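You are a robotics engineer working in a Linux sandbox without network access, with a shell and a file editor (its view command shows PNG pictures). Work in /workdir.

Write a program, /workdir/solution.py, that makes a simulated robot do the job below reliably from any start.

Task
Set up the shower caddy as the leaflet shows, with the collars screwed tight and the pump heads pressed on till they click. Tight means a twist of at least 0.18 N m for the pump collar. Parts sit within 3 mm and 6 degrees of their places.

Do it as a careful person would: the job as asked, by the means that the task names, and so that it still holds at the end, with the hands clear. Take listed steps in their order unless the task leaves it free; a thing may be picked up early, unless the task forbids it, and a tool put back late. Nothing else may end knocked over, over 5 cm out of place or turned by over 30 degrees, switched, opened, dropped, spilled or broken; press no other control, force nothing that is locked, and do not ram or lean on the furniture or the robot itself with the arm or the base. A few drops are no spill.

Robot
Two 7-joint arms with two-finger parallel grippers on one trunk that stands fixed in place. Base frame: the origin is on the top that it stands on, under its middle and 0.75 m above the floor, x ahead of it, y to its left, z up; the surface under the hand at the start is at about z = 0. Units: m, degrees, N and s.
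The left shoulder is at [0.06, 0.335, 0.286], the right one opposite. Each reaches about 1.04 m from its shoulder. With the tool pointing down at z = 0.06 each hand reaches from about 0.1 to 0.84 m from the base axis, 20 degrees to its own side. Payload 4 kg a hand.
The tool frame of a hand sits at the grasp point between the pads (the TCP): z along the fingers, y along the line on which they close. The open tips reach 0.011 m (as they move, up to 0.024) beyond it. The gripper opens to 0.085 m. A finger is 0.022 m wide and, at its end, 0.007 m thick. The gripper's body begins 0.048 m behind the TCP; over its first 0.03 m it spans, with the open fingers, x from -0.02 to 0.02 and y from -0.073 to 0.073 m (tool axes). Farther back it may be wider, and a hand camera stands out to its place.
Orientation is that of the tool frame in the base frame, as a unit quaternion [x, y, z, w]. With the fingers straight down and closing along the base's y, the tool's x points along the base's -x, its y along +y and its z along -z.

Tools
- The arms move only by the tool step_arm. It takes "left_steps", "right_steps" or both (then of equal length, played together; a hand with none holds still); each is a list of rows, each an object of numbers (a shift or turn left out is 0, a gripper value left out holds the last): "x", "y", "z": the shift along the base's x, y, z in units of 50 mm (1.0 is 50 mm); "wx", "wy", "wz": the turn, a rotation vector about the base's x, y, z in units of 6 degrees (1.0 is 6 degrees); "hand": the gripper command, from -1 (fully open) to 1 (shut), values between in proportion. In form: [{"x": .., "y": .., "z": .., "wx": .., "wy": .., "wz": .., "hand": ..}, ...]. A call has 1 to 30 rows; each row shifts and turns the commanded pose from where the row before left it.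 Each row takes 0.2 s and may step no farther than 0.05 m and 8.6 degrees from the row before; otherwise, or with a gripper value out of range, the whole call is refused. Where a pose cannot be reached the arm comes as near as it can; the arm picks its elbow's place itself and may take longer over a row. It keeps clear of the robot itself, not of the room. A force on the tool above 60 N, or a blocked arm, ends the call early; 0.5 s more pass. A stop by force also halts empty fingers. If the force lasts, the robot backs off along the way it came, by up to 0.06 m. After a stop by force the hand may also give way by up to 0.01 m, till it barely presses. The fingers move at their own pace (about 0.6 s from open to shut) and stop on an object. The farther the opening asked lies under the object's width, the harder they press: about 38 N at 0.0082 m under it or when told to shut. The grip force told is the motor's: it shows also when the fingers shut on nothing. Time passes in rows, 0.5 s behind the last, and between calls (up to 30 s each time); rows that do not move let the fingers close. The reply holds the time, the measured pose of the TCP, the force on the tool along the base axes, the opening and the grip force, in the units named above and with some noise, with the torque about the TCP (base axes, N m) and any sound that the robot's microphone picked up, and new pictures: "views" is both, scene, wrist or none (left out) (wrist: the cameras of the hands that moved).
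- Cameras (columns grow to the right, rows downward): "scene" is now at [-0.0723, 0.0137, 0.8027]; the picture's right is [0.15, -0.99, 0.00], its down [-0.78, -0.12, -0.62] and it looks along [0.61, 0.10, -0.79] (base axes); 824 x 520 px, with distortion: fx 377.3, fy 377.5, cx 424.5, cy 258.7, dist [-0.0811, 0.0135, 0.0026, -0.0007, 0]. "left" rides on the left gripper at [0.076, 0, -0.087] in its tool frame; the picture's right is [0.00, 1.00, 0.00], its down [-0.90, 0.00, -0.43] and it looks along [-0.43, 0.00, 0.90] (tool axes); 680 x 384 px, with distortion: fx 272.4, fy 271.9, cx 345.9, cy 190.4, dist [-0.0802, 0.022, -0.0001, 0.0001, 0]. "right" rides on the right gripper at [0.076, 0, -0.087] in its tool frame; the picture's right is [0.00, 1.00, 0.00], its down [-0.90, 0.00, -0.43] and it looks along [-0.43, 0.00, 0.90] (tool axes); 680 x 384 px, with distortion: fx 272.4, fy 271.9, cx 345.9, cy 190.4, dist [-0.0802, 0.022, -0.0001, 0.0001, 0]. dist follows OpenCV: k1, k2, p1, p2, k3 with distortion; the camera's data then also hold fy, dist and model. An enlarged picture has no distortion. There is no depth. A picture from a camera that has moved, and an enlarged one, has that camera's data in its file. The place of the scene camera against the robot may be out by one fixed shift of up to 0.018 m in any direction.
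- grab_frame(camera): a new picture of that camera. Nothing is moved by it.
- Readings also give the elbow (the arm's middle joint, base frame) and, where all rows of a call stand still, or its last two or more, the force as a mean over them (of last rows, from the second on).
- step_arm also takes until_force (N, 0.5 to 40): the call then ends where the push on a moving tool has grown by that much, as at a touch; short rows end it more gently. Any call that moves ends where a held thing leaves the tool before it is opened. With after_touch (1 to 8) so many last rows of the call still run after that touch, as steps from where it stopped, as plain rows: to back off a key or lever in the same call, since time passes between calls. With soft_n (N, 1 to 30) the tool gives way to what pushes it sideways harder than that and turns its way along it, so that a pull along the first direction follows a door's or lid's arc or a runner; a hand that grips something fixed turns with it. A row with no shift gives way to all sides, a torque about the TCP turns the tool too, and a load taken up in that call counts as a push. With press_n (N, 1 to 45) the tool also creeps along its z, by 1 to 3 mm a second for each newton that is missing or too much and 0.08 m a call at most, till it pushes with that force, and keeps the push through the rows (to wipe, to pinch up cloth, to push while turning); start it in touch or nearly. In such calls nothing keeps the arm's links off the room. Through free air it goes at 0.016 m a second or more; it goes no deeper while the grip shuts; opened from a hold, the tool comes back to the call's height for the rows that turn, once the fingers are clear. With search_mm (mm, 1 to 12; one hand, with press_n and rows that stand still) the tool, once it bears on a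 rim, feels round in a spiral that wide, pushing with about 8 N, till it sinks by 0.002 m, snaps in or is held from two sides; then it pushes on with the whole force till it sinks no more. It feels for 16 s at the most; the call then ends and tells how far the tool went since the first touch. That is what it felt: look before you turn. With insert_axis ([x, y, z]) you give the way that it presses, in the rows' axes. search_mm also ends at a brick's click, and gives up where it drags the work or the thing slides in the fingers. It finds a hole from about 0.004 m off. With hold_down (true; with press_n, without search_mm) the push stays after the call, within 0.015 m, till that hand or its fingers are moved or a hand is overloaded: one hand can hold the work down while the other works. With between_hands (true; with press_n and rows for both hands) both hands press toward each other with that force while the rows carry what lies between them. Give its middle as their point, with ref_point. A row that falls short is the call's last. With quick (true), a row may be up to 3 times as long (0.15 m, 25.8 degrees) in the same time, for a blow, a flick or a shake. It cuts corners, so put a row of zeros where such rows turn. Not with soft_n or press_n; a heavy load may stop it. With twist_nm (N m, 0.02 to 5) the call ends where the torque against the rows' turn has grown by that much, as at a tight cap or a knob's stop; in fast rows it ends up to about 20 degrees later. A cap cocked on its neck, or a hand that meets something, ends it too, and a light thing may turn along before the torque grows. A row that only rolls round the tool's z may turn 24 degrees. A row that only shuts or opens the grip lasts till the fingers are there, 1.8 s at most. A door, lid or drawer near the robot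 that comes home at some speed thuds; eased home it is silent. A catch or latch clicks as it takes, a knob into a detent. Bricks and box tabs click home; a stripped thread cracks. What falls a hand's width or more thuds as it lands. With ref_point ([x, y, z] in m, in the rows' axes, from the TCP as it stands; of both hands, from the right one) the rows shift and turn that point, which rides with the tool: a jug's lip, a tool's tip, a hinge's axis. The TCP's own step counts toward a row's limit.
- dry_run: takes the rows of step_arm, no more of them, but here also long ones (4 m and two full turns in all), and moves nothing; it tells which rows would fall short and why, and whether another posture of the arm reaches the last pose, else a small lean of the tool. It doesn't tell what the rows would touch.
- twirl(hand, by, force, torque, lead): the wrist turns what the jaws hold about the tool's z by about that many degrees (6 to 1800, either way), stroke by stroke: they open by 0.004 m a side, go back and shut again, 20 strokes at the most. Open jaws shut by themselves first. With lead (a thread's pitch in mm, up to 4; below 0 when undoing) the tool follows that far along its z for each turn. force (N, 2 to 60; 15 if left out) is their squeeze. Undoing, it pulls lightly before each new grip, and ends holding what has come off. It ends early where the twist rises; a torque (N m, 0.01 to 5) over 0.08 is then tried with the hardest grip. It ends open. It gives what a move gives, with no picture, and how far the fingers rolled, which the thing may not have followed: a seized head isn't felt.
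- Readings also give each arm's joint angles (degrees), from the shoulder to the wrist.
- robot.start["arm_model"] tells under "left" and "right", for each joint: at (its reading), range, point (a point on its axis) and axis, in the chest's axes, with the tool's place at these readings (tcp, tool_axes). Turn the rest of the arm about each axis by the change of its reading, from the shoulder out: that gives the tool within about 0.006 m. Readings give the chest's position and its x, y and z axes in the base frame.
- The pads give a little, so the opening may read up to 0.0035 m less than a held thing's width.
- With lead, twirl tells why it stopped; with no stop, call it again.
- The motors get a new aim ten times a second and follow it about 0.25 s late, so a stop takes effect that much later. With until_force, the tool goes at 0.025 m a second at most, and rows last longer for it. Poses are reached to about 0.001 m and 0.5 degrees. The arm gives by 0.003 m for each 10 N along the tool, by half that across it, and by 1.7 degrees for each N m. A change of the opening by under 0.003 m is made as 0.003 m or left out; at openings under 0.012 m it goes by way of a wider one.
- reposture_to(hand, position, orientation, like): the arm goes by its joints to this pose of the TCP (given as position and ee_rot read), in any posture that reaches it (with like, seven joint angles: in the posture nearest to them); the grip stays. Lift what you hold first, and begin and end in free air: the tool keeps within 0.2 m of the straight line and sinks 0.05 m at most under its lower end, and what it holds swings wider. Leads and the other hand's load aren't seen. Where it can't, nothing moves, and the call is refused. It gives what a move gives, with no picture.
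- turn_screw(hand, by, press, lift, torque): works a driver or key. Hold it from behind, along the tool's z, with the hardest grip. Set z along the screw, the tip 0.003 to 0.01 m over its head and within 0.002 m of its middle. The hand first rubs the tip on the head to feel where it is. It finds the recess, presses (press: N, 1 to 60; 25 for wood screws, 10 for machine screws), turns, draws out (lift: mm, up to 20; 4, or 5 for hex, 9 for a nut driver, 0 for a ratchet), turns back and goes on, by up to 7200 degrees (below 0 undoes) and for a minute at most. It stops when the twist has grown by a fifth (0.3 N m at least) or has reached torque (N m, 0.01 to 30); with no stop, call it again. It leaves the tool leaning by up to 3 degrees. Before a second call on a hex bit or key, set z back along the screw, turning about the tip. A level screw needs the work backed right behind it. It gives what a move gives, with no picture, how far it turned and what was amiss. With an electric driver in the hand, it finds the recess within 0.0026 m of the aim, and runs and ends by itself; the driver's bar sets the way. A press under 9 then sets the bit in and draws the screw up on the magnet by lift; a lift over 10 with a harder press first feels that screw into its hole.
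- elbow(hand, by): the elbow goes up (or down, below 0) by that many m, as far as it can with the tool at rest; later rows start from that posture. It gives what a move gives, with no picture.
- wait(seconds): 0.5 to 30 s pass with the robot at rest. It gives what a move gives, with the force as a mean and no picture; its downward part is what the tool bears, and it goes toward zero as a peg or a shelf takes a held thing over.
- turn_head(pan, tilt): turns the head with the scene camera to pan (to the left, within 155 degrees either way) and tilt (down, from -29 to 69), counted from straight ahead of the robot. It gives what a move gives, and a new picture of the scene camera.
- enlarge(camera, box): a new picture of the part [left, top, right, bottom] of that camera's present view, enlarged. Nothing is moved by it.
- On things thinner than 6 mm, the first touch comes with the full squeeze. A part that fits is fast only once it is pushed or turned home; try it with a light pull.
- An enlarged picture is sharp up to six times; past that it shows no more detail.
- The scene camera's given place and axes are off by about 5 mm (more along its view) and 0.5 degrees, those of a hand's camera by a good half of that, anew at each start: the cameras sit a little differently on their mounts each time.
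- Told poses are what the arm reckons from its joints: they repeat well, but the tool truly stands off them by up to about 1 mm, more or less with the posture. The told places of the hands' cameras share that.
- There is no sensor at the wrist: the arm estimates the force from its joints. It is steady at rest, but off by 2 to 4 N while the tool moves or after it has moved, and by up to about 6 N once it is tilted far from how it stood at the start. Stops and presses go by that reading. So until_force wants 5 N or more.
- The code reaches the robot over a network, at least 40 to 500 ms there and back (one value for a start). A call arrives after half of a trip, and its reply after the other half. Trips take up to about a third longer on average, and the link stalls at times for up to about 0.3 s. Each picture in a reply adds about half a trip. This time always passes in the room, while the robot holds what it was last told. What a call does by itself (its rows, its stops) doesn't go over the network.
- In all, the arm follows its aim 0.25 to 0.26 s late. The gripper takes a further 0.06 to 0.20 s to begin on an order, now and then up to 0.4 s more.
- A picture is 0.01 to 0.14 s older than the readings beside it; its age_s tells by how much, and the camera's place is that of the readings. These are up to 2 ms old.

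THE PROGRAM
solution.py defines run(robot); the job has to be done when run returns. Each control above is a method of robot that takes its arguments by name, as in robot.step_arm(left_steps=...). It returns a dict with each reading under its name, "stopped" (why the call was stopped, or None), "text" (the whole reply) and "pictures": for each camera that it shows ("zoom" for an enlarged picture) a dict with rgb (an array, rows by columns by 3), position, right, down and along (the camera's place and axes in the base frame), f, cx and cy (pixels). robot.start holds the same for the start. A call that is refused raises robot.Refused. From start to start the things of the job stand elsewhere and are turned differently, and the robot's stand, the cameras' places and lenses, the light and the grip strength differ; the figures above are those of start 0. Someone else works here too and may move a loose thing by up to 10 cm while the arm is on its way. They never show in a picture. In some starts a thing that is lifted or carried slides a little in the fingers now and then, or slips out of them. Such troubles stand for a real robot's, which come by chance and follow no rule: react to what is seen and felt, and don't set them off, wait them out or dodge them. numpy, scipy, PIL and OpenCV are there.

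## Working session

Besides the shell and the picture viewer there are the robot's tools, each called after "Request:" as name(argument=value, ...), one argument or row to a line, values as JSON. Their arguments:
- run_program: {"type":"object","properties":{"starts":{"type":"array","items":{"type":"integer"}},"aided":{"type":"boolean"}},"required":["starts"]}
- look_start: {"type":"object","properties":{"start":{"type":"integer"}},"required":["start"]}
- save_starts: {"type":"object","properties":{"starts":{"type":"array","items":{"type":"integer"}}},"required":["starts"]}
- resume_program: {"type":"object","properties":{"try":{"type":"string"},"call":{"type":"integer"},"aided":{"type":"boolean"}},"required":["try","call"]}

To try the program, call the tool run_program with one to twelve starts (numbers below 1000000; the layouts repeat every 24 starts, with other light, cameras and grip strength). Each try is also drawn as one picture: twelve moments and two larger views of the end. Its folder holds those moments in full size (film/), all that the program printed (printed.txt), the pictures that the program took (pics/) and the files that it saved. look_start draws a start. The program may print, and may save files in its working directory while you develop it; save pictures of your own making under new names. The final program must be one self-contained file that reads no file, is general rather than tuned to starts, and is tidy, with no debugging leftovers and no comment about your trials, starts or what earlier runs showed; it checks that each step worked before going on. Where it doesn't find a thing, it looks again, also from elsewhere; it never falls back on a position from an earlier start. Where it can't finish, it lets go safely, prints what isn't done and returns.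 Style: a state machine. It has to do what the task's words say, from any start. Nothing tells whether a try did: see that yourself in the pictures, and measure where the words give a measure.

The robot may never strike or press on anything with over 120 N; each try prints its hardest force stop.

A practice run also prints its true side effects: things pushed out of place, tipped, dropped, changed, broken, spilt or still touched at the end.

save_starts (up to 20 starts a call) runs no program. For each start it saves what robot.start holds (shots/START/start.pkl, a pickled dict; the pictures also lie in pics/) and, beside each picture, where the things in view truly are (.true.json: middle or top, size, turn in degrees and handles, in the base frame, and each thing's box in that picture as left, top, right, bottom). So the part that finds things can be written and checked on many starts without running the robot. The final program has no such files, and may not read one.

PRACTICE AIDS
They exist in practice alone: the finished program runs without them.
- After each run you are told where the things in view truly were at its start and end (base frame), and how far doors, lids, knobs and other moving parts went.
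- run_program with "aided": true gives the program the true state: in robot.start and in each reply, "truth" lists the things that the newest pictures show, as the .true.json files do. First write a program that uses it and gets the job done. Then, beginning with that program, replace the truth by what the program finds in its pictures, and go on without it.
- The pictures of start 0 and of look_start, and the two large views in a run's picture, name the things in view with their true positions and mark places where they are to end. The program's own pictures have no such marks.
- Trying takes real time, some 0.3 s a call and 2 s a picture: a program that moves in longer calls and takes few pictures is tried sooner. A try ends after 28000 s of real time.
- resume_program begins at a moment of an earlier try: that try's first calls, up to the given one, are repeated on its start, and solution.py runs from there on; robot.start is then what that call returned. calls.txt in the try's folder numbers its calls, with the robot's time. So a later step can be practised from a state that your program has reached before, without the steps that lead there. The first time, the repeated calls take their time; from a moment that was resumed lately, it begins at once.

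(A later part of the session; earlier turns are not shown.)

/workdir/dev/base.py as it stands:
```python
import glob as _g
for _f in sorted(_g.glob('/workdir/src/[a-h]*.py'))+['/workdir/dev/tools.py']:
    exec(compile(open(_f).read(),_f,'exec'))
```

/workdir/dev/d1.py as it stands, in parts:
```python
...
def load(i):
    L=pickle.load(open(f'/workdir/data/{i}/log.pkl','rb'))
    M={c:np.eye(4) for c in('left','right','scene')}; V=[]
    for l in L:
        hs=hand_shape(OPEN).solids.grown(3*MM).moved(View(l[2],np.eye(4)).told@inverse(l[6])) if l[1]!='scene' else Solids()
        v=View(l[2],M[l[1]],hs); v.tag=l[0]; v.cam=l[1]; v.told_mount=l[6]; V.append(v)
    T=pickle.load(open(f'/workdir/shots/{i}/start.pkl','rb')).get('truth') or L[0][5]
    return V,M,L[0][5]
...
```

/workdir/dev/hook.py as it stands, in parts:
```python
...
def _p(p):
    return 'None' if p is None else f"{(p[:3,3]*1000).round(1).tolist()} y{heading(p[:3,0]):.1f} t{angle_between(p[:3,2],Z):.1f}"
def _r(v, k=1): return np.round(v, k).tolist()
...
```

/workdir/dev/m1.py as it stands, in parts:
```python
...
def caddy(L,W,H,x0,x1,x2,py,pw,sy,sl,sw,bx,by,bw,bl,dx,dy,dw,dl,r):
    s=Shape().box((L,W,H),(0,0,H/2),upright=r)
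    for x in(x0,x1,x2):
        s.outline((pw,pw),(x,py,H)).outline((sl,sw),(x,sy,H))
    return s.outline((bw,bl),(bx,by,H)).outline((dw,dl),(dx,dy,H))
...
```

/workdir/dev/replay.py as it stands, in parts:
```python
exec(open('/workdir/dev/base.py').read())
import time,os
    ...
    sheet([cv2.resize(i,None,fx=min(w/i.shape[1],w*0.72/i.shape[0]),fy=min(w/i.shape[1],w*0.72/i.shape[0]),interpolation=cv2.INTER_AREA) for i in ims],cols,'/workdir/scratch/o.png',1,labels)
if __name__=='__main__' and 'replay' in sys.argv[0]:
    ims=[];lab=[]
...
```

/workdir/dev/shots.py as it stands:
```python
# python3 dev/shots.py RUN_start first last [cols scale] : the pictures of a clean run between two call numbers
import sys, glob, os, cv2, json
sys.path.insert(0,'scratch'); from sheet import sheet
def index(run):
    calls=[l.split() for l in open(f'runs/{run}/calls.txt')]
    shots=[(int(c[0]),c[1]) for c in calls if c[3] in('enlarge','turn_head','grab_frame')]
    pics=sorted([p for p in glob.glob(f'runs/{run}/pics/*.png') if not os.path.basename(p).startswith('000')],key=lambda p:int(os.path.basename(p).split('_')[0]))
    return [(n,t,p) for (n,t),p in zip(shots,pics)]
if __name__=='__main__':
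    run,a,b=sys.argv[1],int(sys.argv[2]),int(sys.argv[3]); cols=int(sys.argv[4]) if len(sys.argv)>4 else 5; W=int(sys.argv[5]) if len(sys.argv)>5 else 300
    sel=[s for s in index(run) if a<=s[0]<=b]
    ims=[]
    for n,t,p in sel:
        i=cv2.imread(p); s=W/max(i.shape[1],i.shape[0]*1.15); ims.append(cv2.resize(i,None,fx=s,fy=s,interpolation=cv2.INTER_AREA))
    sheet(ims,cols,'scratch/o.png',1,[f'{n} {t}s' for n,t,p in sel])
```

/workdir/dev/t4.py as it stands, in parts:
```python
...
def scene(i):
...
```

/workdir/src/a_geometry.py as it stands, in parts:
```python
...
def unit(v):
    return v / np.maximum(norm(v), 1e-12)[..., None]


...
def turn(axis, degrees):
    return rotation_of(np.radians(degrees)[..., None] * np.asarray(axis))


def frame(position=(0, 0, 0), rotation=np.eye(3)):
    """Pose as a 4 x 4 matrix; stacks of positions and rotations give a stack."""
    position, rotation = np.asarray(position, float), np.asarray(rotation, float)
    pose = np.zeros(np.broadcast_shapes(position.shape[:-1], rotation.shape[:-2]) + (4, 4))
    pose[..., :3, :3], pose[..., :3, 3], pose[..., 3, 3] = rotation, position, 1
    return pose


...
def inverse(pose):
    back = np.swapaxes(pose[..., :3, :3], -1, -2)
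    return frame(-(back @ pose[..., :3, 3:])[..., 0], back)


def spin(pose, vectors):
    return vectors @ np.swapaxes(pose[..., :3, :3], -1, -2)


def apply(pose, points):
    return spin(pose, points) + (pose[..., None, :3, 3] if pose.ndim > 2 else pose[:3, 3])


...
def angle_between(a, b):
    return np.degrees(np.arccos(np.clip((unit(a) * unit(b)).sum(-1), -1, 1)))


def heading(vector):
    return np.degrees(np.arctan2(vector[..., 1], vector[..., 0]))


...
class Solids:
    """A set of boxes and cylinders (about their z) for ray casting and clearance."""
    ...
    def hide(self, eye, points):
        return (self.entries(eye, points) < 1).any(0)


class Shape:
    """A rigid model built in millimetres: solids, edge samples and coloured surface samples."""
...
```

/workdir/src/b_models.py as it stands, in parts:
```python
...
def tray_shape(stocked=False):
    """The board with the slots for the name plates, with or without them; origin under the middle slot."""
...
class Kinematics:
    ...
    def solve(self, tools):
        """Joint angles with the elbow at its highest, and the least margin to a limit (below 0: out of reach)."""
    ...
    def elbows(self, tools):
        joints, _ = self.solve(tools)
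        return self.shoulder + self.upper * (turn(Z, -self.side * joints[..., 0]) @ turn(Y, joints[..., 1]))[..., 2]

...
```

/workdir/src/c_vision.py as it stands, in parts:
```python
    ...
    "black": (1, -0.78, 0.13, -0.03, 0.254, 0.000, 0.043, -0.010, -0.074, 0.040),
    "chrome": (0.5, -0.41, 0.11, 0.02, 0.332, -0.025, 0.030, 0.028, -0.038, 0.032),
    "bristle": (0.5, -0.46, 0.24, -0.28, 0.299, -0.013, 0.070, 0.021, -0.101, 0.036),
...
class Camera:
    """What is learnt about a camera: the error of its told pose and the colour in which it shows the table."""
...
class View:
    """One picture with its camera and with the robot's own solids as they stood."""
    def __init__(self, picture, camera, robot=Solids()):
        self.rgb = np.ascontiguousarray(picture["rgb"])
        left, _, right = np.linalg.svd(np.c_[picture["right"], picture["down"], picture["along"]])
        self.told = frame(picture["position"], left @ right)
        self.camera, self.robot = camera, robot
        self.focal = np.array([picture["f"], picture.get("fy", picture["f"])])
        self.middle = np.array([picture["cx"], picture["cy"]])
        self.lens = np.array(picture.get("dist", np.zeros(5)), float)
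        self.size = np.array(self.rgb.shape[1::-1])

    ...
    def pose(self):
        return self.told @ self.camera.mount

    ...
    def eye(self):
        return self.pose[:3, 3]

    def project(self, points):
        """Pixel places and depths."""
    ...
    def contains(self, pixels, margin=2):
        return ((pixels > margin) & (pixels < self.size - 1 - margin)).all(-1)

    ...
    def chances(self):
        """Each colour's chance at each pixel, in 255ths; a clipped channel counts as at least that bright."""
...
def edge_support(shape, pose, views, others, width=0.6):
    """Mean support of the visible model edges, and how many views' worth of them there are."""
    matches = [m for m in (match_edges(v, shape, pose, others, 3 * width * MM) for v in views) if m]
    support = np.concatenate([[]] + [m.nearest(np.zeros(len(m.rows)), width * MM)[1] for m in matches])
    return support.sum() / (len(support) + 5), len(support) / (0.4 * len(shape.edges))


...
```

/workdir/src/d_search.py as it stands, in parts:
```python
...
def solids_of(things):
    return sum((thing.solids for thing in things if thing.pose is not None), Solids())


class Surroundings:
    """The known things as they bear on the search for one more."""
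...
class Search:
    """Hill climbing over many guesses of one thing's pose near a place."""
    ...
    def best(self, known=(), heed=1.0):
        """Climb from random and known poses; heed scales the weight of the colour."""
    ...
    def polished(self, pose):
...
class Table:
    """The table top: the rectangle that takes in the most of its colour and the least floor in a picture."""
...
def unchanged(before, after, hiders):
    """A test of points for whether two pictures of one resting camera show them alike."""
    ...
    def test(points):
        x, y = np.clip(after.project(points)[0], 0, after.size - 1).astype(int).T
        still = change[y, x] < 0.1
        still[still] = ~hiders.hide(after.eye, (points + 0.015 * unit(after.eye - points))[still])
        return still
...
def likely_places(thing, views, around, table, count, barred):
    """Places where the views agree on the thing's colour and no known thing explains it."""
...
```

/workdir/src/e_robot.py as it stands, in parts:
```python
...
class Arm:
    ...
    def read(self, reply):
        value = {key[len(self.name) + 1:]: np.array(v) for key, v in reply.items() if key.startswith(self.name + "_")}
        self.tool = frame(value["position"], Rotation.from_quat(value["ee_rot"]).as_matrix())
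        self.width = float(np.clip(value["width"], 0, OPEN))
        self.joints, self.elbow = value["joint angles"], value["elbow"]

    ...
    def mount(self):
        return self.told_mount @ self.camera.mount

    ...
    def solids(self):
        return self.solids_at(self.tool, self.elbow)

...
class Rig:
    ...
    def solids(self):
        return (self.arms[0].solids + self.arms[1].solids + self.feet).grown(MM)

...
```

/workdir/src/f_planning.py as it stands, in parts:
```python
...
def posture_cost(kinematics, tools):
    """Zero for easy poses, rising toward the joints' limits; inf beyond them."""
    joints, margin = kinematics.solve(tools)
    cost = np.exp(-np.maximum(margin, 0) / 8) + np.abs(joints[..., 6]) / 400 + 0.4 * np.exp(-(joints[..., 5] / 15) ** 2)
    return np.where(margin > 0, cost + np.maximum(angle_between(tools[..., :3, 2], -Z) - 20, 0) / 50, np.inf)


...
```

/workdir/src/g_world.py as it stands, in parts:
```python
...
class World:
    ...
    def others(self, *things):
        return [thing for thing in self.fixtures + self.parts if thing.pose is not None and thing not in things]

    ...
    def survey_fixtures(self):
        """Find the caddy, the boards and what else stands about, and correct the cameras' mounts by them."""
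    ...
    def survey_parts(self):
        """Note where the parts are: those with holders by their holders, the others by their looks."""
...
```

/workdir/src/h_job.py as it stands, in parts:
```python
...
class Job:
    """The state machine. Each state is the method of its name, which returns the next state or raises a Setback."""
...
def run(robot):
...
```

```bash
cd /workdir && cat > dev/rebuild.py <<'EOF'
# rebuild the world of a clean (unlogged) run from its pictures
import os; os.environ['OMP_NUM_THREADS']='1'
exec(open('/workdir/dev/base.py').read())
import json, pickle, sys, glob, time
sys.path.insert(0,'/workdir/dev'); from shots import index
class FR:
    Refused=KeyError
    def __init__(s,start): s.start=start
def pic(path):
    d=json.load(open(path[:-4]+'.json')); d['rgb']=cv2.imread(path)[...,::-1].copy(); return d
class Clean:
    def __init__(s,run):
        s.run=run; s.idx=index(run); layout=int(run.split('start')[1])%24
        start=pickle.load(open(f'/workdir/shots/{layout}/start.pkl','rb'))
        s.start=start; s.job=job=Job(FR(start)); s.w=job.world; s.rig=job.rig
        for a in s.rig.arms: s.put(a,a.home)
        f=f'/workdir/scratch/state_{run}.pkl'
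        if not os.path.exists(f): s.survey(); pickle.dump(([(t.pose,t.sure) for t in s.w.fixtures+s.w.parts],[(c.mount,c.table) for c in s.cams],s.w.table.sides),open(f,'wb'))
        things,cams,sides=pickle.load(open(f,'rb')); w=s.w
        for t,(p,u) in zip(w.fixtures+w.parts,things): t.pose,t.sure=p,u
        for c,(m,t) in zip(s.cams,cams): c.mount[:]=m; c.table=t
        w.tray.shape=tray_shape(); w.unknown=Solids(); w.table=Table.__new__(Table); w.table.sides=sides; job.surveyed=True
        w.first_view=s.view(5); w.first_view.robot+=solids_of(w.parts)
    @property
    def cams(s): return [s.rig.scene]+[a.camera for a in s.rig.arms]
    def put(s,a,tool): a.tool=tool; a.elbow=a.kinematics.elbows(tool); a.joints=a.kinematics.solve(tool)[0]
    def view(s,n,arm=None,keep=False):
        p=pic([x for x in s.idx if x[0]==n][0][2]); pos=np.array(p['position'])
        if not keep:
            for a in s.rig.arms: s.put(a,a.home)
        if pos[2]>0.7 and pos[0]<0.1: v=View(p,s.rig.scene,s.rig.solids); v.n=n; v.arm=None; return v
        told=View(p,Camera()).told
        if arm is None:
            if s.job.surveyed:
                arm=max(s.rig.arms,key=lambda a:sum(np.prod(edge_support(t.shape,t.pose,[View(p,a.camera)],solids_of(s.w.others(t)))) for t in s.w.others()))
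            else: arm=min(s.rig.arms,key=lambda a:posture_cost(a.kinematics,(told@inverse(a.told_mount))[None])[0])
        s.put(arm,told@inverse(arm.told_mount)); v=View(p,arm.camera,s.rig.solids); v.n=n; v.arm=arm; return v
    def survey(s):
        ns=[x[0] for x in s.idx]; scene=[i for i,x in enumerate(s.idx) if i>6 and json.load(open(x[2][:-4]+'.json'))['position'][2]>0.7]
        ns=ns[:scene[0]-1]; head,extra,tail=ns[:14],ns[14:-10],ns[-10:]; q=head+tail; w=s.w
        s.rig.overview=lambda:s.view(q.pop(0)); s.rig.glance=lambda p:s.view(q.pop(0)); s.rig.shoot=lambda a,p:s.view(q.pop(0),a)
        def look(m,r,d,sl,arms=None,**k):
            if arms: w.views.append(s.view(q.pop(0),arms[0]))
            elif extra: w.views.append(s.view(extra.pop(0)))
        w.look=look; w.survey_fixtures(); w.survey_parts()
    def done(s,count,order=None):
        for st in s.job.steps[:count]:
            st.part=[p for p in s.job.loose_parts if p.name==st.kind.name][0]; s.w.placed.append(st.part)
            st.part.pose=s.w.caddy.pose@st.seat; st.fast=bool(st.fastening); st.done=True; st.part.sure=True
def P(p): return 'None' if p is None else f"{(p[:3,3]*1000).round(1).tolist()} y{heading(p[:3,0]):.1f} t{angle_between(p[:3,2],Z):.1f}"
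def F(f): return f and f'{P(f.pose)} p{f.support:.2f} c{f.colour:.2f} e{f.edge:.2f} s{f.score:.2f} seen{f.seen:.1f}'
if __name__=='__main__' and len(sys.argv)>1 and sys.argv[0].endswith('rebuild.py'):
    c=Clean(sys.argv[1])
    for t in c.w.fixtures[:4]+[p for p in c.w.parts if p.name in('head','orange bottle')]: print(t.name,P(t.pose),t.sure)
EOF
(time python3 dev/rebuild.py 039_start123) 2>&1 | tail -12 & (python3 dev/rebuild.py 039_start125; python3 dev/rebuild.py 039_start124) 2>&1 | tail -20; wait; grep -n "chance_score\|trust" src/*.py; sed -n '/^def head_shape/,/^def /p' src/b_models.py; sed -n '/^def edge_support/,/^def /p' src/c_vision.py; grep -n "^def " dev/tools.py dev/replay.py
```

```text
caddy [494.6, -98.8, -0.2] y-13.5 t0.0 False
rack [403.6, 271.2, 0.0] y0.1 t0.0 False
tray [481.9, -374.2, -0.0] y1.8 t0.0 False
leaflet [294.3, -56.7, 0.0] y2.4 t0.0 False
orange bottle [374.6, -476.6, 12.0] y117.0 t0.0 True
head [528.3, 346.4, 22.0] y0.1 t0.0 True
head [528.4, 271.4, 22.0] y0.1 t0.0 True
head [528.5, 196.4, 22.0] y0.1 t0.0 True

real	1m1.802s
user	1m0.584s
sys	0m0.418s
caddy [576.3, -15.0, 0.1] y-39.3 t0.0 False
rack [240.2, 136.7, -0.0] y44.0 t0.0 False
tray [742.1, -276.5, 0.1] y45.0 t0.0 False
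leaflet [384.1, -175.3, 0.0] y42.9 t0.0 False
orange bottle [738.6, -428.2, 12.0] y6.0 t0.0 True
head [278.0, 277.0, 21.9] y44.1 t0.0 True
head [330.1, 223.1, 21.9] y44.1 t0.0 True
head [382.3, 169.2, 21.9] y44.1 t0.0 True
caddy [524.1, -97.8, 0.0] y97.5 t0.0 False
rack [414.4, 227.0, 0.0] y-2.2 t0.0 False
tray [480.5, -419.7, -0.0] y-0.0 t0.0 False
leaflet [300.4, -16.6, 0.0] y11.9 t0.0 False
orange bottle [395.3, -555.6, 25.0] y-74.3 t90.0 True
head [542.2, 297.1, 22.0] y-2.2 t0.0 True
head [539.3, 222.2, 22.0] y-2.2 t0.0 True
head [536.4, 147.2, 22.0] y-2.2 t0.0 True
src/a_geometry.py:170:    def __init__(self, colours="", step=3.0, trust=1.0):
src/a_geometry.py:172:        self.trust = trust  # weight of the colour against the edges
src/a_geometry.py:173:        self.chance_score = 0.0  # the score that a search may reach where the thing is not
src/b_models.py:36:    shape.skin, shape.chance_score = shape.skin[np.abs(shape.skin[:, 5]) > 0.5], 1.0  # its side is a mirror
src/b_models.py:107:    shape = Shape("white chrome grey", 10, trust=0.3).box((2, 420, 296), slope @ (-1, 0, 148) + 4 * Z, axes=slope)
src/b_models.py:113:    shape = Shape("white chrome orange", 8, trust=0.6).box((312, 222, 75), (0, 0, 37.5), upright=22)
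src/d_search.py:201:        score = (heed * self.shape.trust * colour + 1.5 * edge) / max(len(self.patches), 1) ** 0.5
src/g_world.py:228:        part.sure = plausible and finding.support > (SURE if finding.score > part.shape.chance_score else 0.6)
def head_shape():
    shape = Shape("black chrome", 2).cylinder(19, 0, 14, rims=(-1,)).bore(8.5, 0, -1).cylinder(23, 15.8, 19.4)
    shape.edges = shape.edges[(shape.edges[:, 13] == 0) | (shape.edges[:, 11] >= 0)]
    shape.cylinder(6.1, 12, 27, (0, 0, 15.8), ALONG_X, rims=())
    return shape.cylinder(5.4, 0, 6, (26.5, 0, 15.8), turn(Y, 125), rims=(1,))


def plate_shape(colour):
def edge_support(shape, pose, views, others, width=0.6):
    """Mean support of the visible model edges, and how many views' worth of them there are."""
    matches = [m for m in (match_edges(v, shape, pose, others, 3 * width * MM) for v in views) if m]
    support = np.concatenate([[]] + [m.nearest(np.zeros(len(m.rows)), width * MM)[1] for m in matches])
    return support.sum() / (len(support) + 5), len(support) / (0.4 * len(shape.edges))


def mark_support(shape, pose, view, others):
dev/tools.py:5:def load_log(run):
dev/tools.py:12:def draw(view,things,others=Solids(),scale=1,im=None,col=(0,255,0)):
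dev/tools.py:21:def pstr(p):
dev/tools.py:23:def fit_dims(make,dims,poses,viewsets,doubt,others=Solids(),reaches=(3,2,1.5,1.2,1.2),hold=(),cal=None):
dev/replay.py:19:def things(L): return [Thing(n,SH[n],None,p,True) for n,p in L if p is not None]
dev/replay.py:20:def overlay(run,n):
dev/replay.py:24:def show(ims,labels,cols=3,w=520):
```

```bash
cd /workdir && cat > dev/t8.py <<'EOF'
exec(open('/workdir/dev/rebuild.py').read())
def setup(run,done,left):
    c=Clean(run); w=c.w; heads=[p for p in w.parts if p.name=='head']; keep=heads[left].pose
    c.done(done); heads[1].pose=None; heads[1].sure=False
    if done==10: heads[2].pose=keep; return c,heads[1]
    heads[1].pose=w.caddy.pose@c.job.steps[10].seat; heads[2].pose=None; return c,heads[2]
if __name__=='__main__' and sys.argv[0].endswith('t8.py'):
  for run,done,left,ns,ov in (('039_start123',10,2,[314,315,316,318],317),('039_start125',10,1,[334,335,336,338],337)):
    c,part=setup(run,done,left); w=c.w
    views=[c.view(n) for n in ns]; still=unchanged(w.first_view,c.view(ov),solids_of(w.others()))
    around=Surroundings(part.shape,w.others())
    for place in likely_places(part,views,around,w.table,14,still):
        s=Search(part,views,around,place,0.008); f=s.best(); print((place*1000).round(), 'rough %.2f'%f.score, F(s.polished(f.pose)), still(apply(f.pose,part.shape.middle)[None]))
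    print()
EOF
time python3 dev/t8.py
```

```text
[ 460. -107.   42.] rough 1.24 [447.4, -121.7, 37.6] y46.5 t100.9 p0.33 c0.39 e0.19 s1.14 seen2.5 [False]
[ 645. -101.   30.] rough 1.74 [649.2, -110.6, 21.5] y-119.7 t56.0 p0.48 c0.70 e0.39 s1.66 seen2.0 [False]
[524. -88. 158.] rough 1.66 [519.5, -83.8, 139.8] y-83.2 t24.1 p0.45 c0.36 e0.33 s1.61 seen2.8 [False]
[ 626. -101.   48.] rough 1.93 [622.4, -96.5, 36.7] y-99.5 t46.3 p0.49 c0.66 e0.40 s1.61 seen1.8 [False]
[ 421. -101.   42.] rough 1.64 [408.0, -111.8, 41.3] y156.5 t90.0 p0.32 c0.44 e0.24 s1.39 seen2.6 [False]
[312. -69.  48.] rough 1.01 [322.6, -71.4, 31.8] y-112.4 t25.7 p0.23 c0.39 e0.15 s1.02 seen2.3 [False]
[396. -95.  42.] rough 1.45 [409.0, -112.3, 44.6] y157.2 t91.3 p0.35 c0.42 e0.25 s1.34 seen2.4 [False]
[543. -95. 133.] rough 1.63 [533.4, -85.2, 125.6] y-81.8 t19.6 p0.45 c0.50 e0.33 s1.57 seen2.2 [False]
[319. -88.  30.] rough 1.14 [323.4, -98.9, 17.1] y80.9 t24.3 p0.30 c0.26 e0.23 s1.13 seen2.6 [False]
[370. -88.  48.] rough 1.49 [357.9, -100.2, 42.1] y159.6 t90.9 p0.39 c0.29 e0.31 s1.35 seen2.3 [False]
[ 357. -101.   30.] rough 1.51 [367.0, -86.7, 44.0] y178.5 t76.5 p0.45 c0.38 e0.37 s1.53 seen2.5 [False]
[ 440. -120.   30.] rough 1.37 [433.9, -119.1, 41.3] y23.7 t90.0 p0.41 c0.31 e0.30 s1.25 seen2.0 [False]
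[ 485. -114.   30.] rough 1.12 [469.3, -110.5, 25.9] y-6.7 t14.7 p0.27 c0.42 e0.15 s0.91 seen2.0 [False]
[325. -56.  30.] rough 0.92 [336.1, -70.0, 7.2] y100.9 t28.8 p0.30 c0.37 e0.14 s0.85 seen2.2 [False]

[568. -50.  42.] rough 2.68 [557.6, -56.5, 46.7] y126.7 t74.7 p0.39 c0.71 e0.37 s2.47 seen3.9 [False]
[543. -43.  60.] rough 2.59 [540.9, -38.6, 66.8] y119.0 t98.8 p0.37 c0.80 e0.29 s2.62 seen4.0 [False]
[492.   1.  60.] rough 2.14 [485.4, 6.2, 66.3] y128.6 t103.5 p0.33 c0.71 e0.28 s2.11 seen3.0 [False]
[511.  -5.  42.] rough 2.26 [511.0, 4.4, 34.9] y170.4 t23.9 p0.39 c0.67 e0.28 s2.10 seen2.9 [False]
[549. -24.  42.] rough 2.53 [549.2, -47.1, 42.5] y136.4 t77.4 p0.41 c0.71 e0.31 s2.46 seen3.8 [False]
[575. -11.  60.] rough 1.37 [578.9, -14.6, 49.2] y-179.7 t13.9 p0.48 c0.70 e0.34 s1.29 seen1.5 [False]
[492.  21.  42.] rough 2.26 [500.5, -5.5, 39.7] y130.6 t77.1 p0.29 c0.69 e0.28 s2.15 seen3.0 [False]
[556.   8. 115.] rough 1.20 [532.4, 2.7, 111.8] y37.8 t118.0 p0.37 c0.25 e0.26 s1.28 seen3.0 [False]
[536.   8. 133.] rough 1.10 [543.8, 1.2, 114.0] y84.0 t70.3 p0.34 c0.26 e0.18 s1.00 seen3.0 [False]
[434.  53.  42.] rough 1.23 [438.5, 46.9, 41.2] y148.3 t65.3 p0.51 c-0.03 e0.38 s1.13 seen2.3 [False]
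[626. -63.  42.] rough 0.86 [627.6, -57.1, 35.5] y-144.9 t40.5 p0.49 c0.23 e0.35 s0.73 seen1.0 [False]
[536. -11.  60.] rough 1.95 [545.7, -37.6, 59.0] y67.9 t70.1 p0.35 c0.56 e0.29 s2.06 seen3.7 [False]
[607. -56.  60.] rough 0.81 [605.7, -42.2, 32.1] y-61.2 t18.3 p0.49 c-0.02 e0.37 s0.71 seen1.2 [False]
[472.  21.  60.] rough 1.80 [501.4, 13.3, 33.0] y-62.8 t20.4 p0.30 c0.62 e0.19 s1.70 seen2.9 [False]

real	0m19.128s
user	0m18.786s
sys	0m0.328s
```

```bash
cd /workdir && python3 dev/shots.py 039_start123 535 573 7 225 && cp scratch/o.png scratch/o1.png && python3 dev/shots.py 039_start125 630 690 7 225
```

```text
(no output)
```

View /workdir/scratch/o1.png

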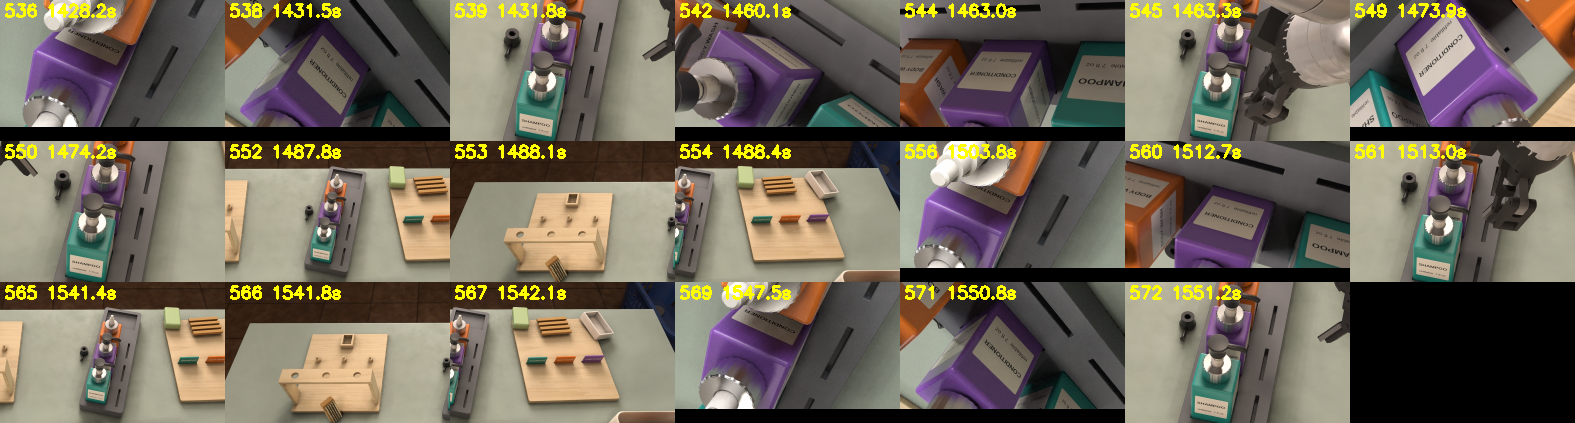

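```bash
cd /workdir && cat > scratch/q1.py <<'EOF'
exec(open('/workdir/dev/t8.py').read())
ims=[]
for run,done,left,ns,ov,true in (('039_start123',10,2,[314,315,316,318],317,(0.5,-0.015,0.012)),('039_start125',10,1,[334,335,336,338],337,(0.39,0.01,0.012))):
    c,part=setup(run,done,left); w=c.w
    views=[c.view(n) for n in ns]; still=unchanged(w.first_view,c.view(ov),solids_of(w.others()))
    around=Surroundings(part.shape,w.others())
    best=max((Search(part,views,around,np.array(true)+(dx,dy,0),0.008).best() for dx in(-.02,0,.02) for dy in (-.02,0,.02)),key=lambda f:f.score)
    m=apply(best.pose,part.shape.middle); s=Search(part,views,around,m,0.008); print(F(best),'|',F(s.polished(best.pose)),still(m[None]))
    v=views[-1]
    ims.append(np.hstack([v.rgb[...,::-1],np.dstack([v.chances['black']*0,v.chances['black'],v.chances['chrome']])]))
cv2.imwrite('scratch/o.png',cv2.resize(np.vstack(ims),None,fx=.8,fy=.8))
EOF
python3 scratch/q1.py
```

```text
[522.7, -21.1, 19.0] y161.6 t171.0 p0.00 c-0.06 e0.54 s1.51 seen2.9 | [521.8, -21.7, 19.4] y165.4 t180.0 p0.82 c-0.08 e0.67 s1.92 seen3.0 [False]
[376.3, -27.5, 3.9] y-88.8 t25.1 p0.00 c-0.40 e0.57 s0.65 seen1.6 | [375.9, -27.4, 3.3] y-87.8 t23.7 p0.44 c-0.51 e0.43 s0.44 seen1.7 [False]
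```

View /workdir/scratch/o.png

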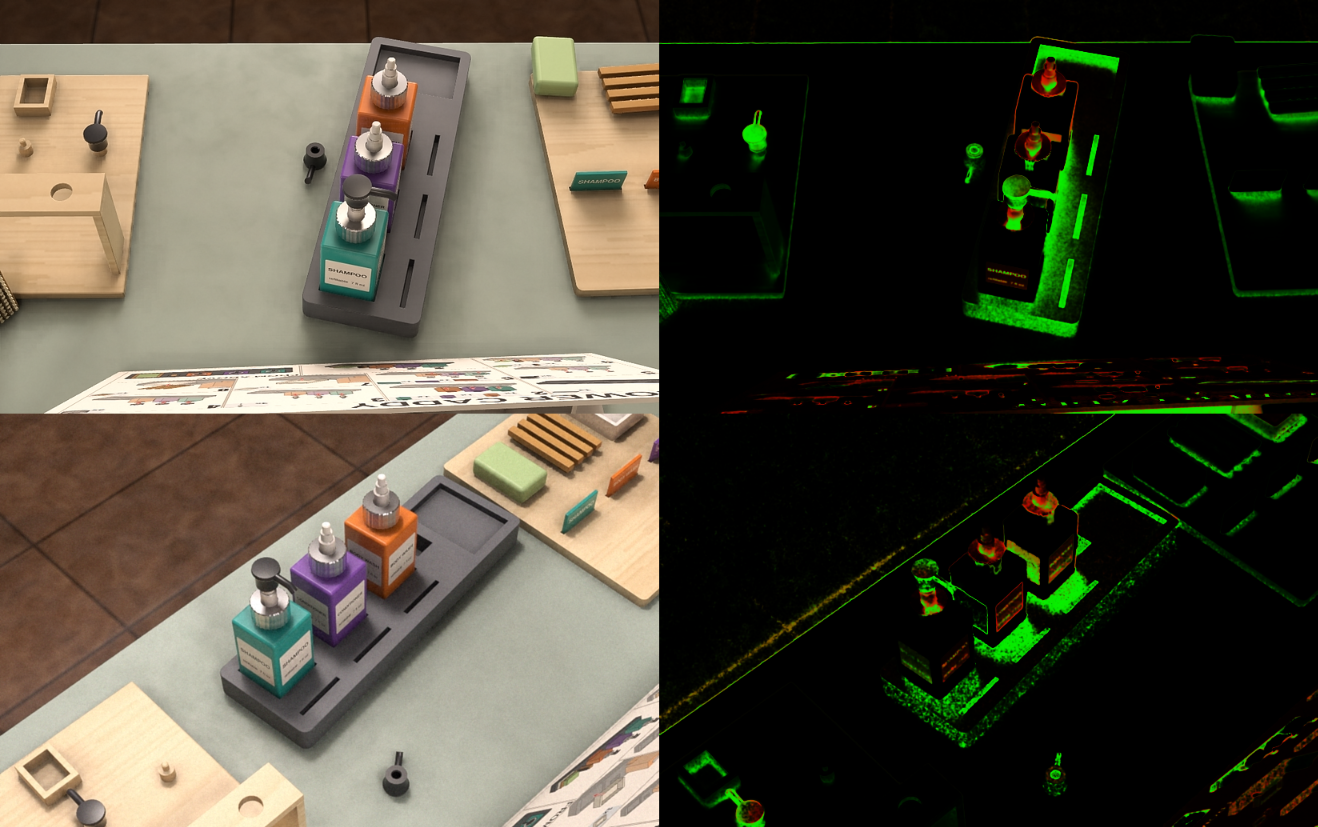

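```bash
cd /workdir
cat > scratch/q2.py <<'EOF'
exec(open('/workdir/dev/t8.py').read())
def feats(v,pose,shape,sol):
    pts=apply(pose,shape.skin[:,:3]); nrm=spin(pose,shape.skin[:,3:6]); ok=((unit(v.eye-pts)*nrm).sum(1)>0.55)
    px,_=v.project(pts); ok&=v.contains(px)&~(sol+v.robot).hide(v.eye,pts)
    if ok.sum()<10: return None
    sm=cv2.GaussianBlur(v.rgb.astype(np.float32),(0,0),0.8); x,y=px[ok].astype(int).T
    r,g,b=(np.log(sm[y,x]+10)-v.camera.table).T
    return np.c_[(r+g+b)/3,r-g,b-g],{k:c[y,x].mean()/255 for k,c in v.chances.items()}
ALL=[]
for run,done,left,ns,true,rng in (('039_start123',10,2,[314,315,316,318],(0.515,-0.019,0.010),(314,460)),('039_start125',10,1,[334,335,336,338],(0.376,-0.027,0.010),(327,460))):
    c,part=setup(run,done,left); w=c.w; around=Surroundings(part.shape,w.others()); true=np.array(true)
    vs=[]
    for n,t,p in c.idx:
        if rng[0]<=n<=rng[1]:
            d=json.load(open(p[:-4]+'.json')); d['rgb']=np.zeros((384,680,3),np.uint8) if d['position'][2]<.7 else np.zeros((520,824,3),np.uint8); v=View(d,Camera())
            if v.contains(v.project(true[None])[0],20)[0] and not around.solids.hide(v.eye,true[None]+0.01*Z)[0] and (d['position'][2]<.7 or n in ns): vs.append(c.view(n))
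    s=Search(part,vs,around,true,0.012)
    starts=[frame(true+(dx,0,0),turn(Z,y)@turn(X,180))@frame(-part.shape.middle) for y in range(0,360,20) for dx in (0,0.01)]
    f=max((s.polished(s.best(starts,heed=h).pose) for h in (0,0.1)),key=lambda f:f.support); print(run,F(f))
    pickle.dump(f.pose,open(f'scratch/true_{run}.pkl','wb'))
    for v in vs:
        r=feats(v,f.pose,part.shape,around.solids)
        if r: ALL.append(r[0]); print(v.n,v.arm and v.arm.name,len(r[0]),np.percentile(r[0],[15,50,85],axis=0).T.round(2).tolist(),{k:round(float(x),2) for k,x in r[1].items() if x>.1},'p%.2f'%edge_support(part.shape,f.pose,[v],around.solids)[0])
A=np.vstack(ALL); A=A[A[:,0]<-.4]; print(A.mean(0).round(2),np.linalg.cholesky(np.cov(A.T)).round(3))
EOF
time python3 scratch/q2.py
```

```text
039_start123 [522.2, -21.8, 19.4] y165.3 t180.0 p0.58 c0.20 e0.56 s2.17 seen3.7
314 None 53 [[-1.61, -1.26, -0.65], [0.03, 0.06, 0.07], [0.0, 0.05, 0.07]] {'other': 0.18, 'grey': 0.18, 'black': 0.46} p0.77
318 None 53 [[-1.69, -1.34, -0.69], [0.02, 0.06, 0.07], [-0.0, 0.04, 0.07]] {'other': 0.2, 'grey': 0.15, 'black': 0.47} p0.76
328 right 42 [[-0.95, -0.86, -0.7], [0.02, 0.05, 0.08], [0.03, 0.06, 0.08]] {'table': 0.11, 'grey': 0.28, 'black': 0.5} p0.61
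336 right 52 [[-1.73, -0.96, -0.77], [0.01, 0.04, 0.07], [-0.01, 0.02, 0.08]] {'table': 0.22, 'other': 0.17, 'grey': 0.12, 'black': 0.38} p0.37
409 right 51 [[-1.13, -0.88, -0.82], [0.01, 0.06, 0.08], [-0.01, 0.06, 0.07]] {'table': 0.17, 'grey': 0.13, 'black': 0.52} p0.62
438 left 30 [[-1.27, -1.15, -0.91], [0.03, 0.04, 0.05], [0.02, 0.05, 0.07]] {'other': 0.14, 'grey': 0.22, 'black': 0.45} p0.27
450 left 25 [[-1.63, -0.98, -0.95], [0.04, 0.07, 0.09], [0.02, 0.06, 0.1]] {'other': 0.16, 'black': 0.67} p0.64
453 left 26 [[-1.71, -1.23, -1.0], [0.04, 0.08, 0.09], [0.03, 0.08, 0.1]] {'other': 0.15, 'black': 0.68} p0.61
039_start125 [377.7, -29.8, 19.4] y-6.7 t180.0 p0.63 c0.00 e0.60 s2.20 seen4.0
327 left 49 [[-1.26, -1.08, -0.12], [0.02, 0.06, 0.08], [0.01, 0.06, 0.08]] {'table': 0.12, 'other': 0.11, 'grey': 0.26, 'black': 0.36} p0.64
335 None 39 [[-1.12, -0.69, -0.38], [0.02, 0.05, 0.06], [0.03, 0.05, 0.07]] {'other': 0.11, 'grey': 0.49, 'black': 0.23} p0.70
338 None 39 [[-1.2, -0.65, -0.38], [0.02, 0.06, 0.07], [0.01, 0.05, 0.06]] {'other': 0.11, 'grey': 0.45, 'black': 0.26} p0.70
361 left 39 [[-0.92, -0.76, -0.71], [0.04, 0.06, 0.07], [0.04, 0.06, 0.07]] {'grey': 0.33, 'black': 0.5} p0.63
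381 left 49 [[-1.3, -1.09, -0.84], [0.01, 0.05, 0.07], [0.01, 0.04, 0.08]] {'table': 0.16, 'other': 0.15, 'black': 0.5} p0.65
385 right 46 [[-1.41, -1.13, -0.9], [0.02, 0.05, 0.07], [0.0, 0.03, 0.06]] {'table': 0.13, 'other': 0.16, 'black': 0.52} p0.45
389 right 66 [[-1.38, -1.17, -0.86], [0.02, 0.04, 0.06], [-0.0, 0.03, 0.05]] {'table': 0.19, 'other': 0.2, 'grey': 0.11, 'black': 0.38} p0.45
406 left 39 [[-1.37, -1.0, -0.76], [0.02, 0.05, 0.06], [0.0, 0.05, 0.06]] {'table': 0.12, 'other': 0.15, 'grey': 0.17, 'black': 0.46} p0.62
422 right 54 [[-1.24, -1.07, -0.86], [0.02, 0.06, 0.08], [0.01, 0.05, 0.08]] {'other': 0.13, 'black': 0.61} p0.45
435 right 50 [[-1.28, -1.09, -1.03], [0.02, 0.05, 0.07], [0.02, 0.05, 0.08]] {'other': 0.15, 'black': 0.58} p0.46
448 right 56 [[-1.65, -1.05, -0.81], [0.04, 0.09, 0.09], [0.02, 0.07, 0.08]] {'other': 0.11, 'black': 0.74} p0.47
451 right 57 [[-1.77, -1.38, -0.93], [0.05, 0.08, 0.1], [-0.01, 0.04, 0.07]] {'other': 0.15, 'black': 0.64} p0.35
[-1.11  0.05  0.04] [[0.337 0.    0.   ]
 [0.002 0.027 0.   ]
 [0.007 0.024 0.022]]
real	0m24.925s
user	0m24.557s
sys	0m0.341s
```

```bash
cd /workdir && grep -n 'Shape("\|Shape(f\|Shape(c' src/b_models.py && cat scratch/ed.py && python3 - <<'EOF'
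import sys; sys.path.insert(0,'scratch')
p='src/c_vision.py'; s=open(p).read()
s=s.replace('''    "chrome": (0.5,''','''    "jet": (0.7, -1.11, 0.055, 0.045, 0.300, 0.002, 0.025, 0.007, 0.020, 0.022),
    "chrome": (0.5,''')
open(p,'w').write(s)
p='src/b_models.py'; s=open(p).read()
s=s.replace('Shape("black chrome", 2)','Shape("black jet chrome", 2)')
open(p,'w').write(s)
EOF
cat > dev/t9.py <<'EOF'
exec(open('/workdir/dev/t8.py').read())
def ray(d,size):
    return np.array(d['position']), unit(np.array(d['along'])+np.array(d['right'])*(size[0]/2-d['cx'])/d['f']+np.array(d['down'])*(size[1]/2-d['cy'])/d['f'])
def exams(c,a,b):
    J=[(n,json.load(open(p[:-4]+'.json'))) for n,t,p in c.idx if a<=n<=b]; S=[d['position'][2]>.7 for n,d in J]
    for i in range(2,len(J)-2):
        if S[i] and not S[i-1] and not S[i-2]:
            rays=[ray(J[k][1],(824,520) if S[k] else (680,384)) for k in (i-2,i-1,i)]
            A=sum(np.eye(3)-np.outer(d,d) for o,d in rays); m=np.linalg.solve(A,sum((np.eye(3)-np.outer(d,d))@o for o,d in rays))
            yield m,[J[k][0] for k in range(i-2,i+3 if J[i+2][1]['f']>1800 and S[i+2] else i+1)]
if __name__=='__main__' and sys.argv[0].endswith('t9.py'):
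    run,done,left,a,b=sys.argv[1],*map(int,sys.argv[2:6])
    c,part=setup(run,done,left); w=c.w; around=Surroundings(part.shape,w.others())
    for m,ns in exams(c,a,b):
        vs=[c.view(n) for n in ns]; s=Search(part,vs,around,m,0.008)
        f=max((s.polished(s.best(heed=h).pose) for h in (1,0.4,0.1)),key=lambda f:f.merit)
        print(ns[0],len(ns),(m*1000).round(),F(f),flush=True)
EOF
(python3 dev/t9.py 039_start123 10 2 319 460; python3 dev/t9.py 039_start123 11 2 530 573) > scratch/a.txt & python3 dev/t9.py 039_start125 11 1 339 700 > scratch/b.txt; wait; cat scratch/a.txt; echo; cat scratch/b.txt
```

```text
14:    shape = Shape("grey").box((336, 108, CADDY_TOP - 2.5), (0, 0, CADDY_TOP / 2 + 1.25), upright=7.5)
21:    shape = Shape(colour).box((50, 50, 95), (0, 0, 47.5), 2.8, 2.8)
29:    shape = Shape("white", 2).cylinder(24.3, 0, 2, rims=(1,))
35:    shape = Shape("chrome white grey black", 2).cylinder(33.6, 0, 18.5).bore(14.7, 18.5, 1).bore(28.3, 0, -1)
41:    shape = Shape("black chrome", 2).cylinder(19, 0, 14, rims=(-1,)).bore(8.5, 0, -1).cylinder(23, 15.8, 19.4)
48:    return Shape(colour, 2).box((50, 3.7, 34), (0, 0, 17), 0.6, 0.6).lettering(40, 1.9, (22, 24))
52:    shape = Shape("white chrome").box((58, 85, 22), (0, 0, 11), 3.9, 0.6).outline((50, 77.3), (0, 0, 22))
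62:    shape = Shape("timber")
71:    return Shape("green").box((44, 70, 22), (0, 0, 11), 3.7, 3.7)
75:    shape = Shape("timber", 2).box((11, 32, 88), (0, 0, 44), 1.5, 1.5)
84:    shape = Shape("wood", 5).box((270, 230, 10), (95, 0, 5)).box((40, 220, 8), (0, 0, 112))
96:    shape = Shape("wood", 5).box((270, 230, 12), (19.5, 0, 6), upright=6)
107:    shape = Shape("white chrome grey", 10, trust=0.3).box((2, 420, 296), slope @ (-1, 0, 148) + 4 * Z, axes=slope)
113:    shape = Shape("white chrome orange", 8, trust=0.6).box((312, 222, 75), (0, 0, 37.5), upright=22)
def sub(path, old, new, count=1):
    s=open(path).read(); assert s.count(old)>=1, (path, old[:60]); assert count!=1 or s.count(old)==1,(path,'multi',old[:60]); open(path,'w').write(s.replace(old,new))
def between(path, a, b, new):
    s=open(path).read(); assert s.count(a)==1,(path,a,s.count(a)); i=s.index(a); j=len(s) if b is None else s.index(b,i+1); open(path,'w').write(s[:i]+new+s[j:])
A,B,C,D,E,F,G,H=['/workdir/src/'+n+'.py' for n in 'a_geometry b_models c_vision d_search e_robot f_planning g_world h_job'.split()]
320 5 [ 637. -101.   42.] [640.5, -106.6, 15.3] y157.3 t20.8 p0.28 c0.24 e0.19 s0.95 seen2.9
331 3 [537. -89. 139.] [537.6, -101.7, 122.0] y64.8 t16.9 p0.27 c0.16 e0.15 s0.74 seen2.5
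339 5 [406. -91.  36.] [403.8, -81.7, 44.0] y-26.1 t165.9 p0.31 c0.70 e0.12 s1.35 seen3.1
352 5 [ 435. -100.   57.] [423.9, -111.9, 29.6] y10.8 t12.5 p0.23 c0.43 e0.09 s1.19 seen3.6
367 5 [ 459. -103.   36.] [462.9, -125.3, 38.3] y169.1 t76.3 p0.28 c0.35 e0.22 s1.08 seen2.8
383 5 [386. -87.  62.] [397.7, -91.5, 37.0] y160.5 t14.4 p0.23 c0.30 e0.19 s1.17 seen3.6
396 5 [358. -84.  38.] [381.7, -91.1, 39.6] y169.3 t7.1 p0.24 c0.26 e0.14 s0.92 seen3.1
415 5 [372. -67.  49.] [384.0, -83.7, 47.9] y158.4 t99.9 p0.25 c0.35 e0.16 s1.01 seen3.2
429 5 [433. -95.  27.] [434.0, -111.0, 30.0] y-14.4 t10.3 p0.29 c0.44 e0.14 s1.39 seen3.7
536 3 [442. -76.  36.] [451.6, -88.1, 36.8] y-177.9 t24.1 p0.45 c0.41 e0.27 s0.68 seen0.5
542 5 [451. -77.  29.] [456.9, -95.3, 35.6] y120.2 t17.0 p0.56 c0.17 e0.34 s0.48 seen0.5
556 3 [448. -82.  33.] [430.4, -96.0, 46.8] y25.2 t58.9 p0.77 c0.49 e0.47 s0.66 seen0.3

340 5 [561. -38.  51.] [563.2, -49.8, 41.6] y116.0 t90.0 p0.25 c0.58 e0.17 s1.60 seen3.4
351 5 [523.   5.  38.] [517.4, -7.3, 24.6] y117.6 t42.8 p0.42 c0.75 e0.26 s1.98 seen3.1
365 5 [577. -20.  44.] [571.3, -42.2, 35.2] y62.3 t80.9 p0.21 c0.59 e0.16 s1.29 seen2.8
392 5 [504.  12.  44.] [521.3, 0.7, 28.2] y165.4 t11.5 p0.21 c0.57 e0.15 s1.65 seen3.7
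410 5 [455.  49.  39.] [450.8, 64.4, 38.8] y-49.8 t81.5 p0.29 c0.67 e0.23 s1.89 seen3.4
425 5 [537.   2.  62.] [526.0, -0.8, 26.5] y171.7 t9.3 p0.25 c0.61 e0.19 s1.69 seen3.6
468 5 [505.   5.  54.] [521.5, 2.1, 13.1] y172.1 t11.8 p0.28 c0.83 e0.24 s2.03 seen3.0
480 5 [585. -36.  36.] [600.1, -37.1, 30.6] y151.3 t10.7 p0.42 c0.03 e0.32 s0.81 seen2.0
493 5 [524.  16.  36.] [502.5, 4.0, 26.1] y-20.6 t46.8 p0.29 c0.69 e0.17 s1.63 seen3.1
508 5 [527.  -7.  38.] [521.6, 1.2, 48.1] y167.7 t167.1 p0.27 c0.82 e0.19 s2.20 seen4.0
523 3 [540.  26. 161.] [545.6, 29.3, 144.7] y-132.5 t5.4 p0.50 c-0.13 e0.13 s0.29 seen2.8
529 3 [543.  25. 161.] [544.4, 29.8, 145.4] y-116.0 t0.6 p0.56 c-0.18 e0.14 s0.22 seen2.7
548 5 [498.   6. 163.] [523.8, -4.1, 29.7] y165.6 t10.1 p0.31 c0.85 e0.36 s0.79 seen0.8
559 5 [563. -40.  60.] [578.2, -39.4, 46.1] y160.2 t122.0 p0.24 c0.68 e0.21 s1.99 seen3.8
571 5 [573. -20.  46.] [567.5, -32.6, 21.6] y67.6 t39.6 p0.25 c0.57 e0.21 s1.46 seen2.9
585 5 [587. -45.  42.] [577.1, -47.0, 47.3] y-11.9 t170.9 p0.23 c0.69 e0.18 s1.89 seen4.0
597 5 [512.   5.  43.] [518.7, 5.9, 23.1] y166.2 t10.3 p0.30 c0.60 e0.22 s1.79 seen3.5
609 5 [500.  19.  49.] [501.6, 9.5, 49.7] y70.0 t170.7 p0.24 c0.62 e0.15 s1.59 seen3.9
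624 5 [451.  51.  29.] [445.8, 71.0, 24.2] y-41.0 t44.3 p0.25 c0.73 e0.15 s1.74 seen3.4
638 5 [451.  72.  35.] [450.9, 65.7, 21.0] y67.5 t27.4 p0.25 c0.46 e0.20 s1.21 seen2.7
660 3 [463.  94.  41.] [452.7, 90.1, 26.2] y40.4 t17.3 p0.27 c0.42 e0.18 s1.23 seen2.7
672 5 [570. -41.  48.] [579.2, -39.6, 44.2] y160.8 t117.6 p0.25 c0.67 e0.20 s1.94 seen3.9
685 5 [517.  -4.  44.] [525.0, 1.6, 39.8] y158.5 t137.9 p0.36 c0.84 e0.26 s2.14 seen3.2
```

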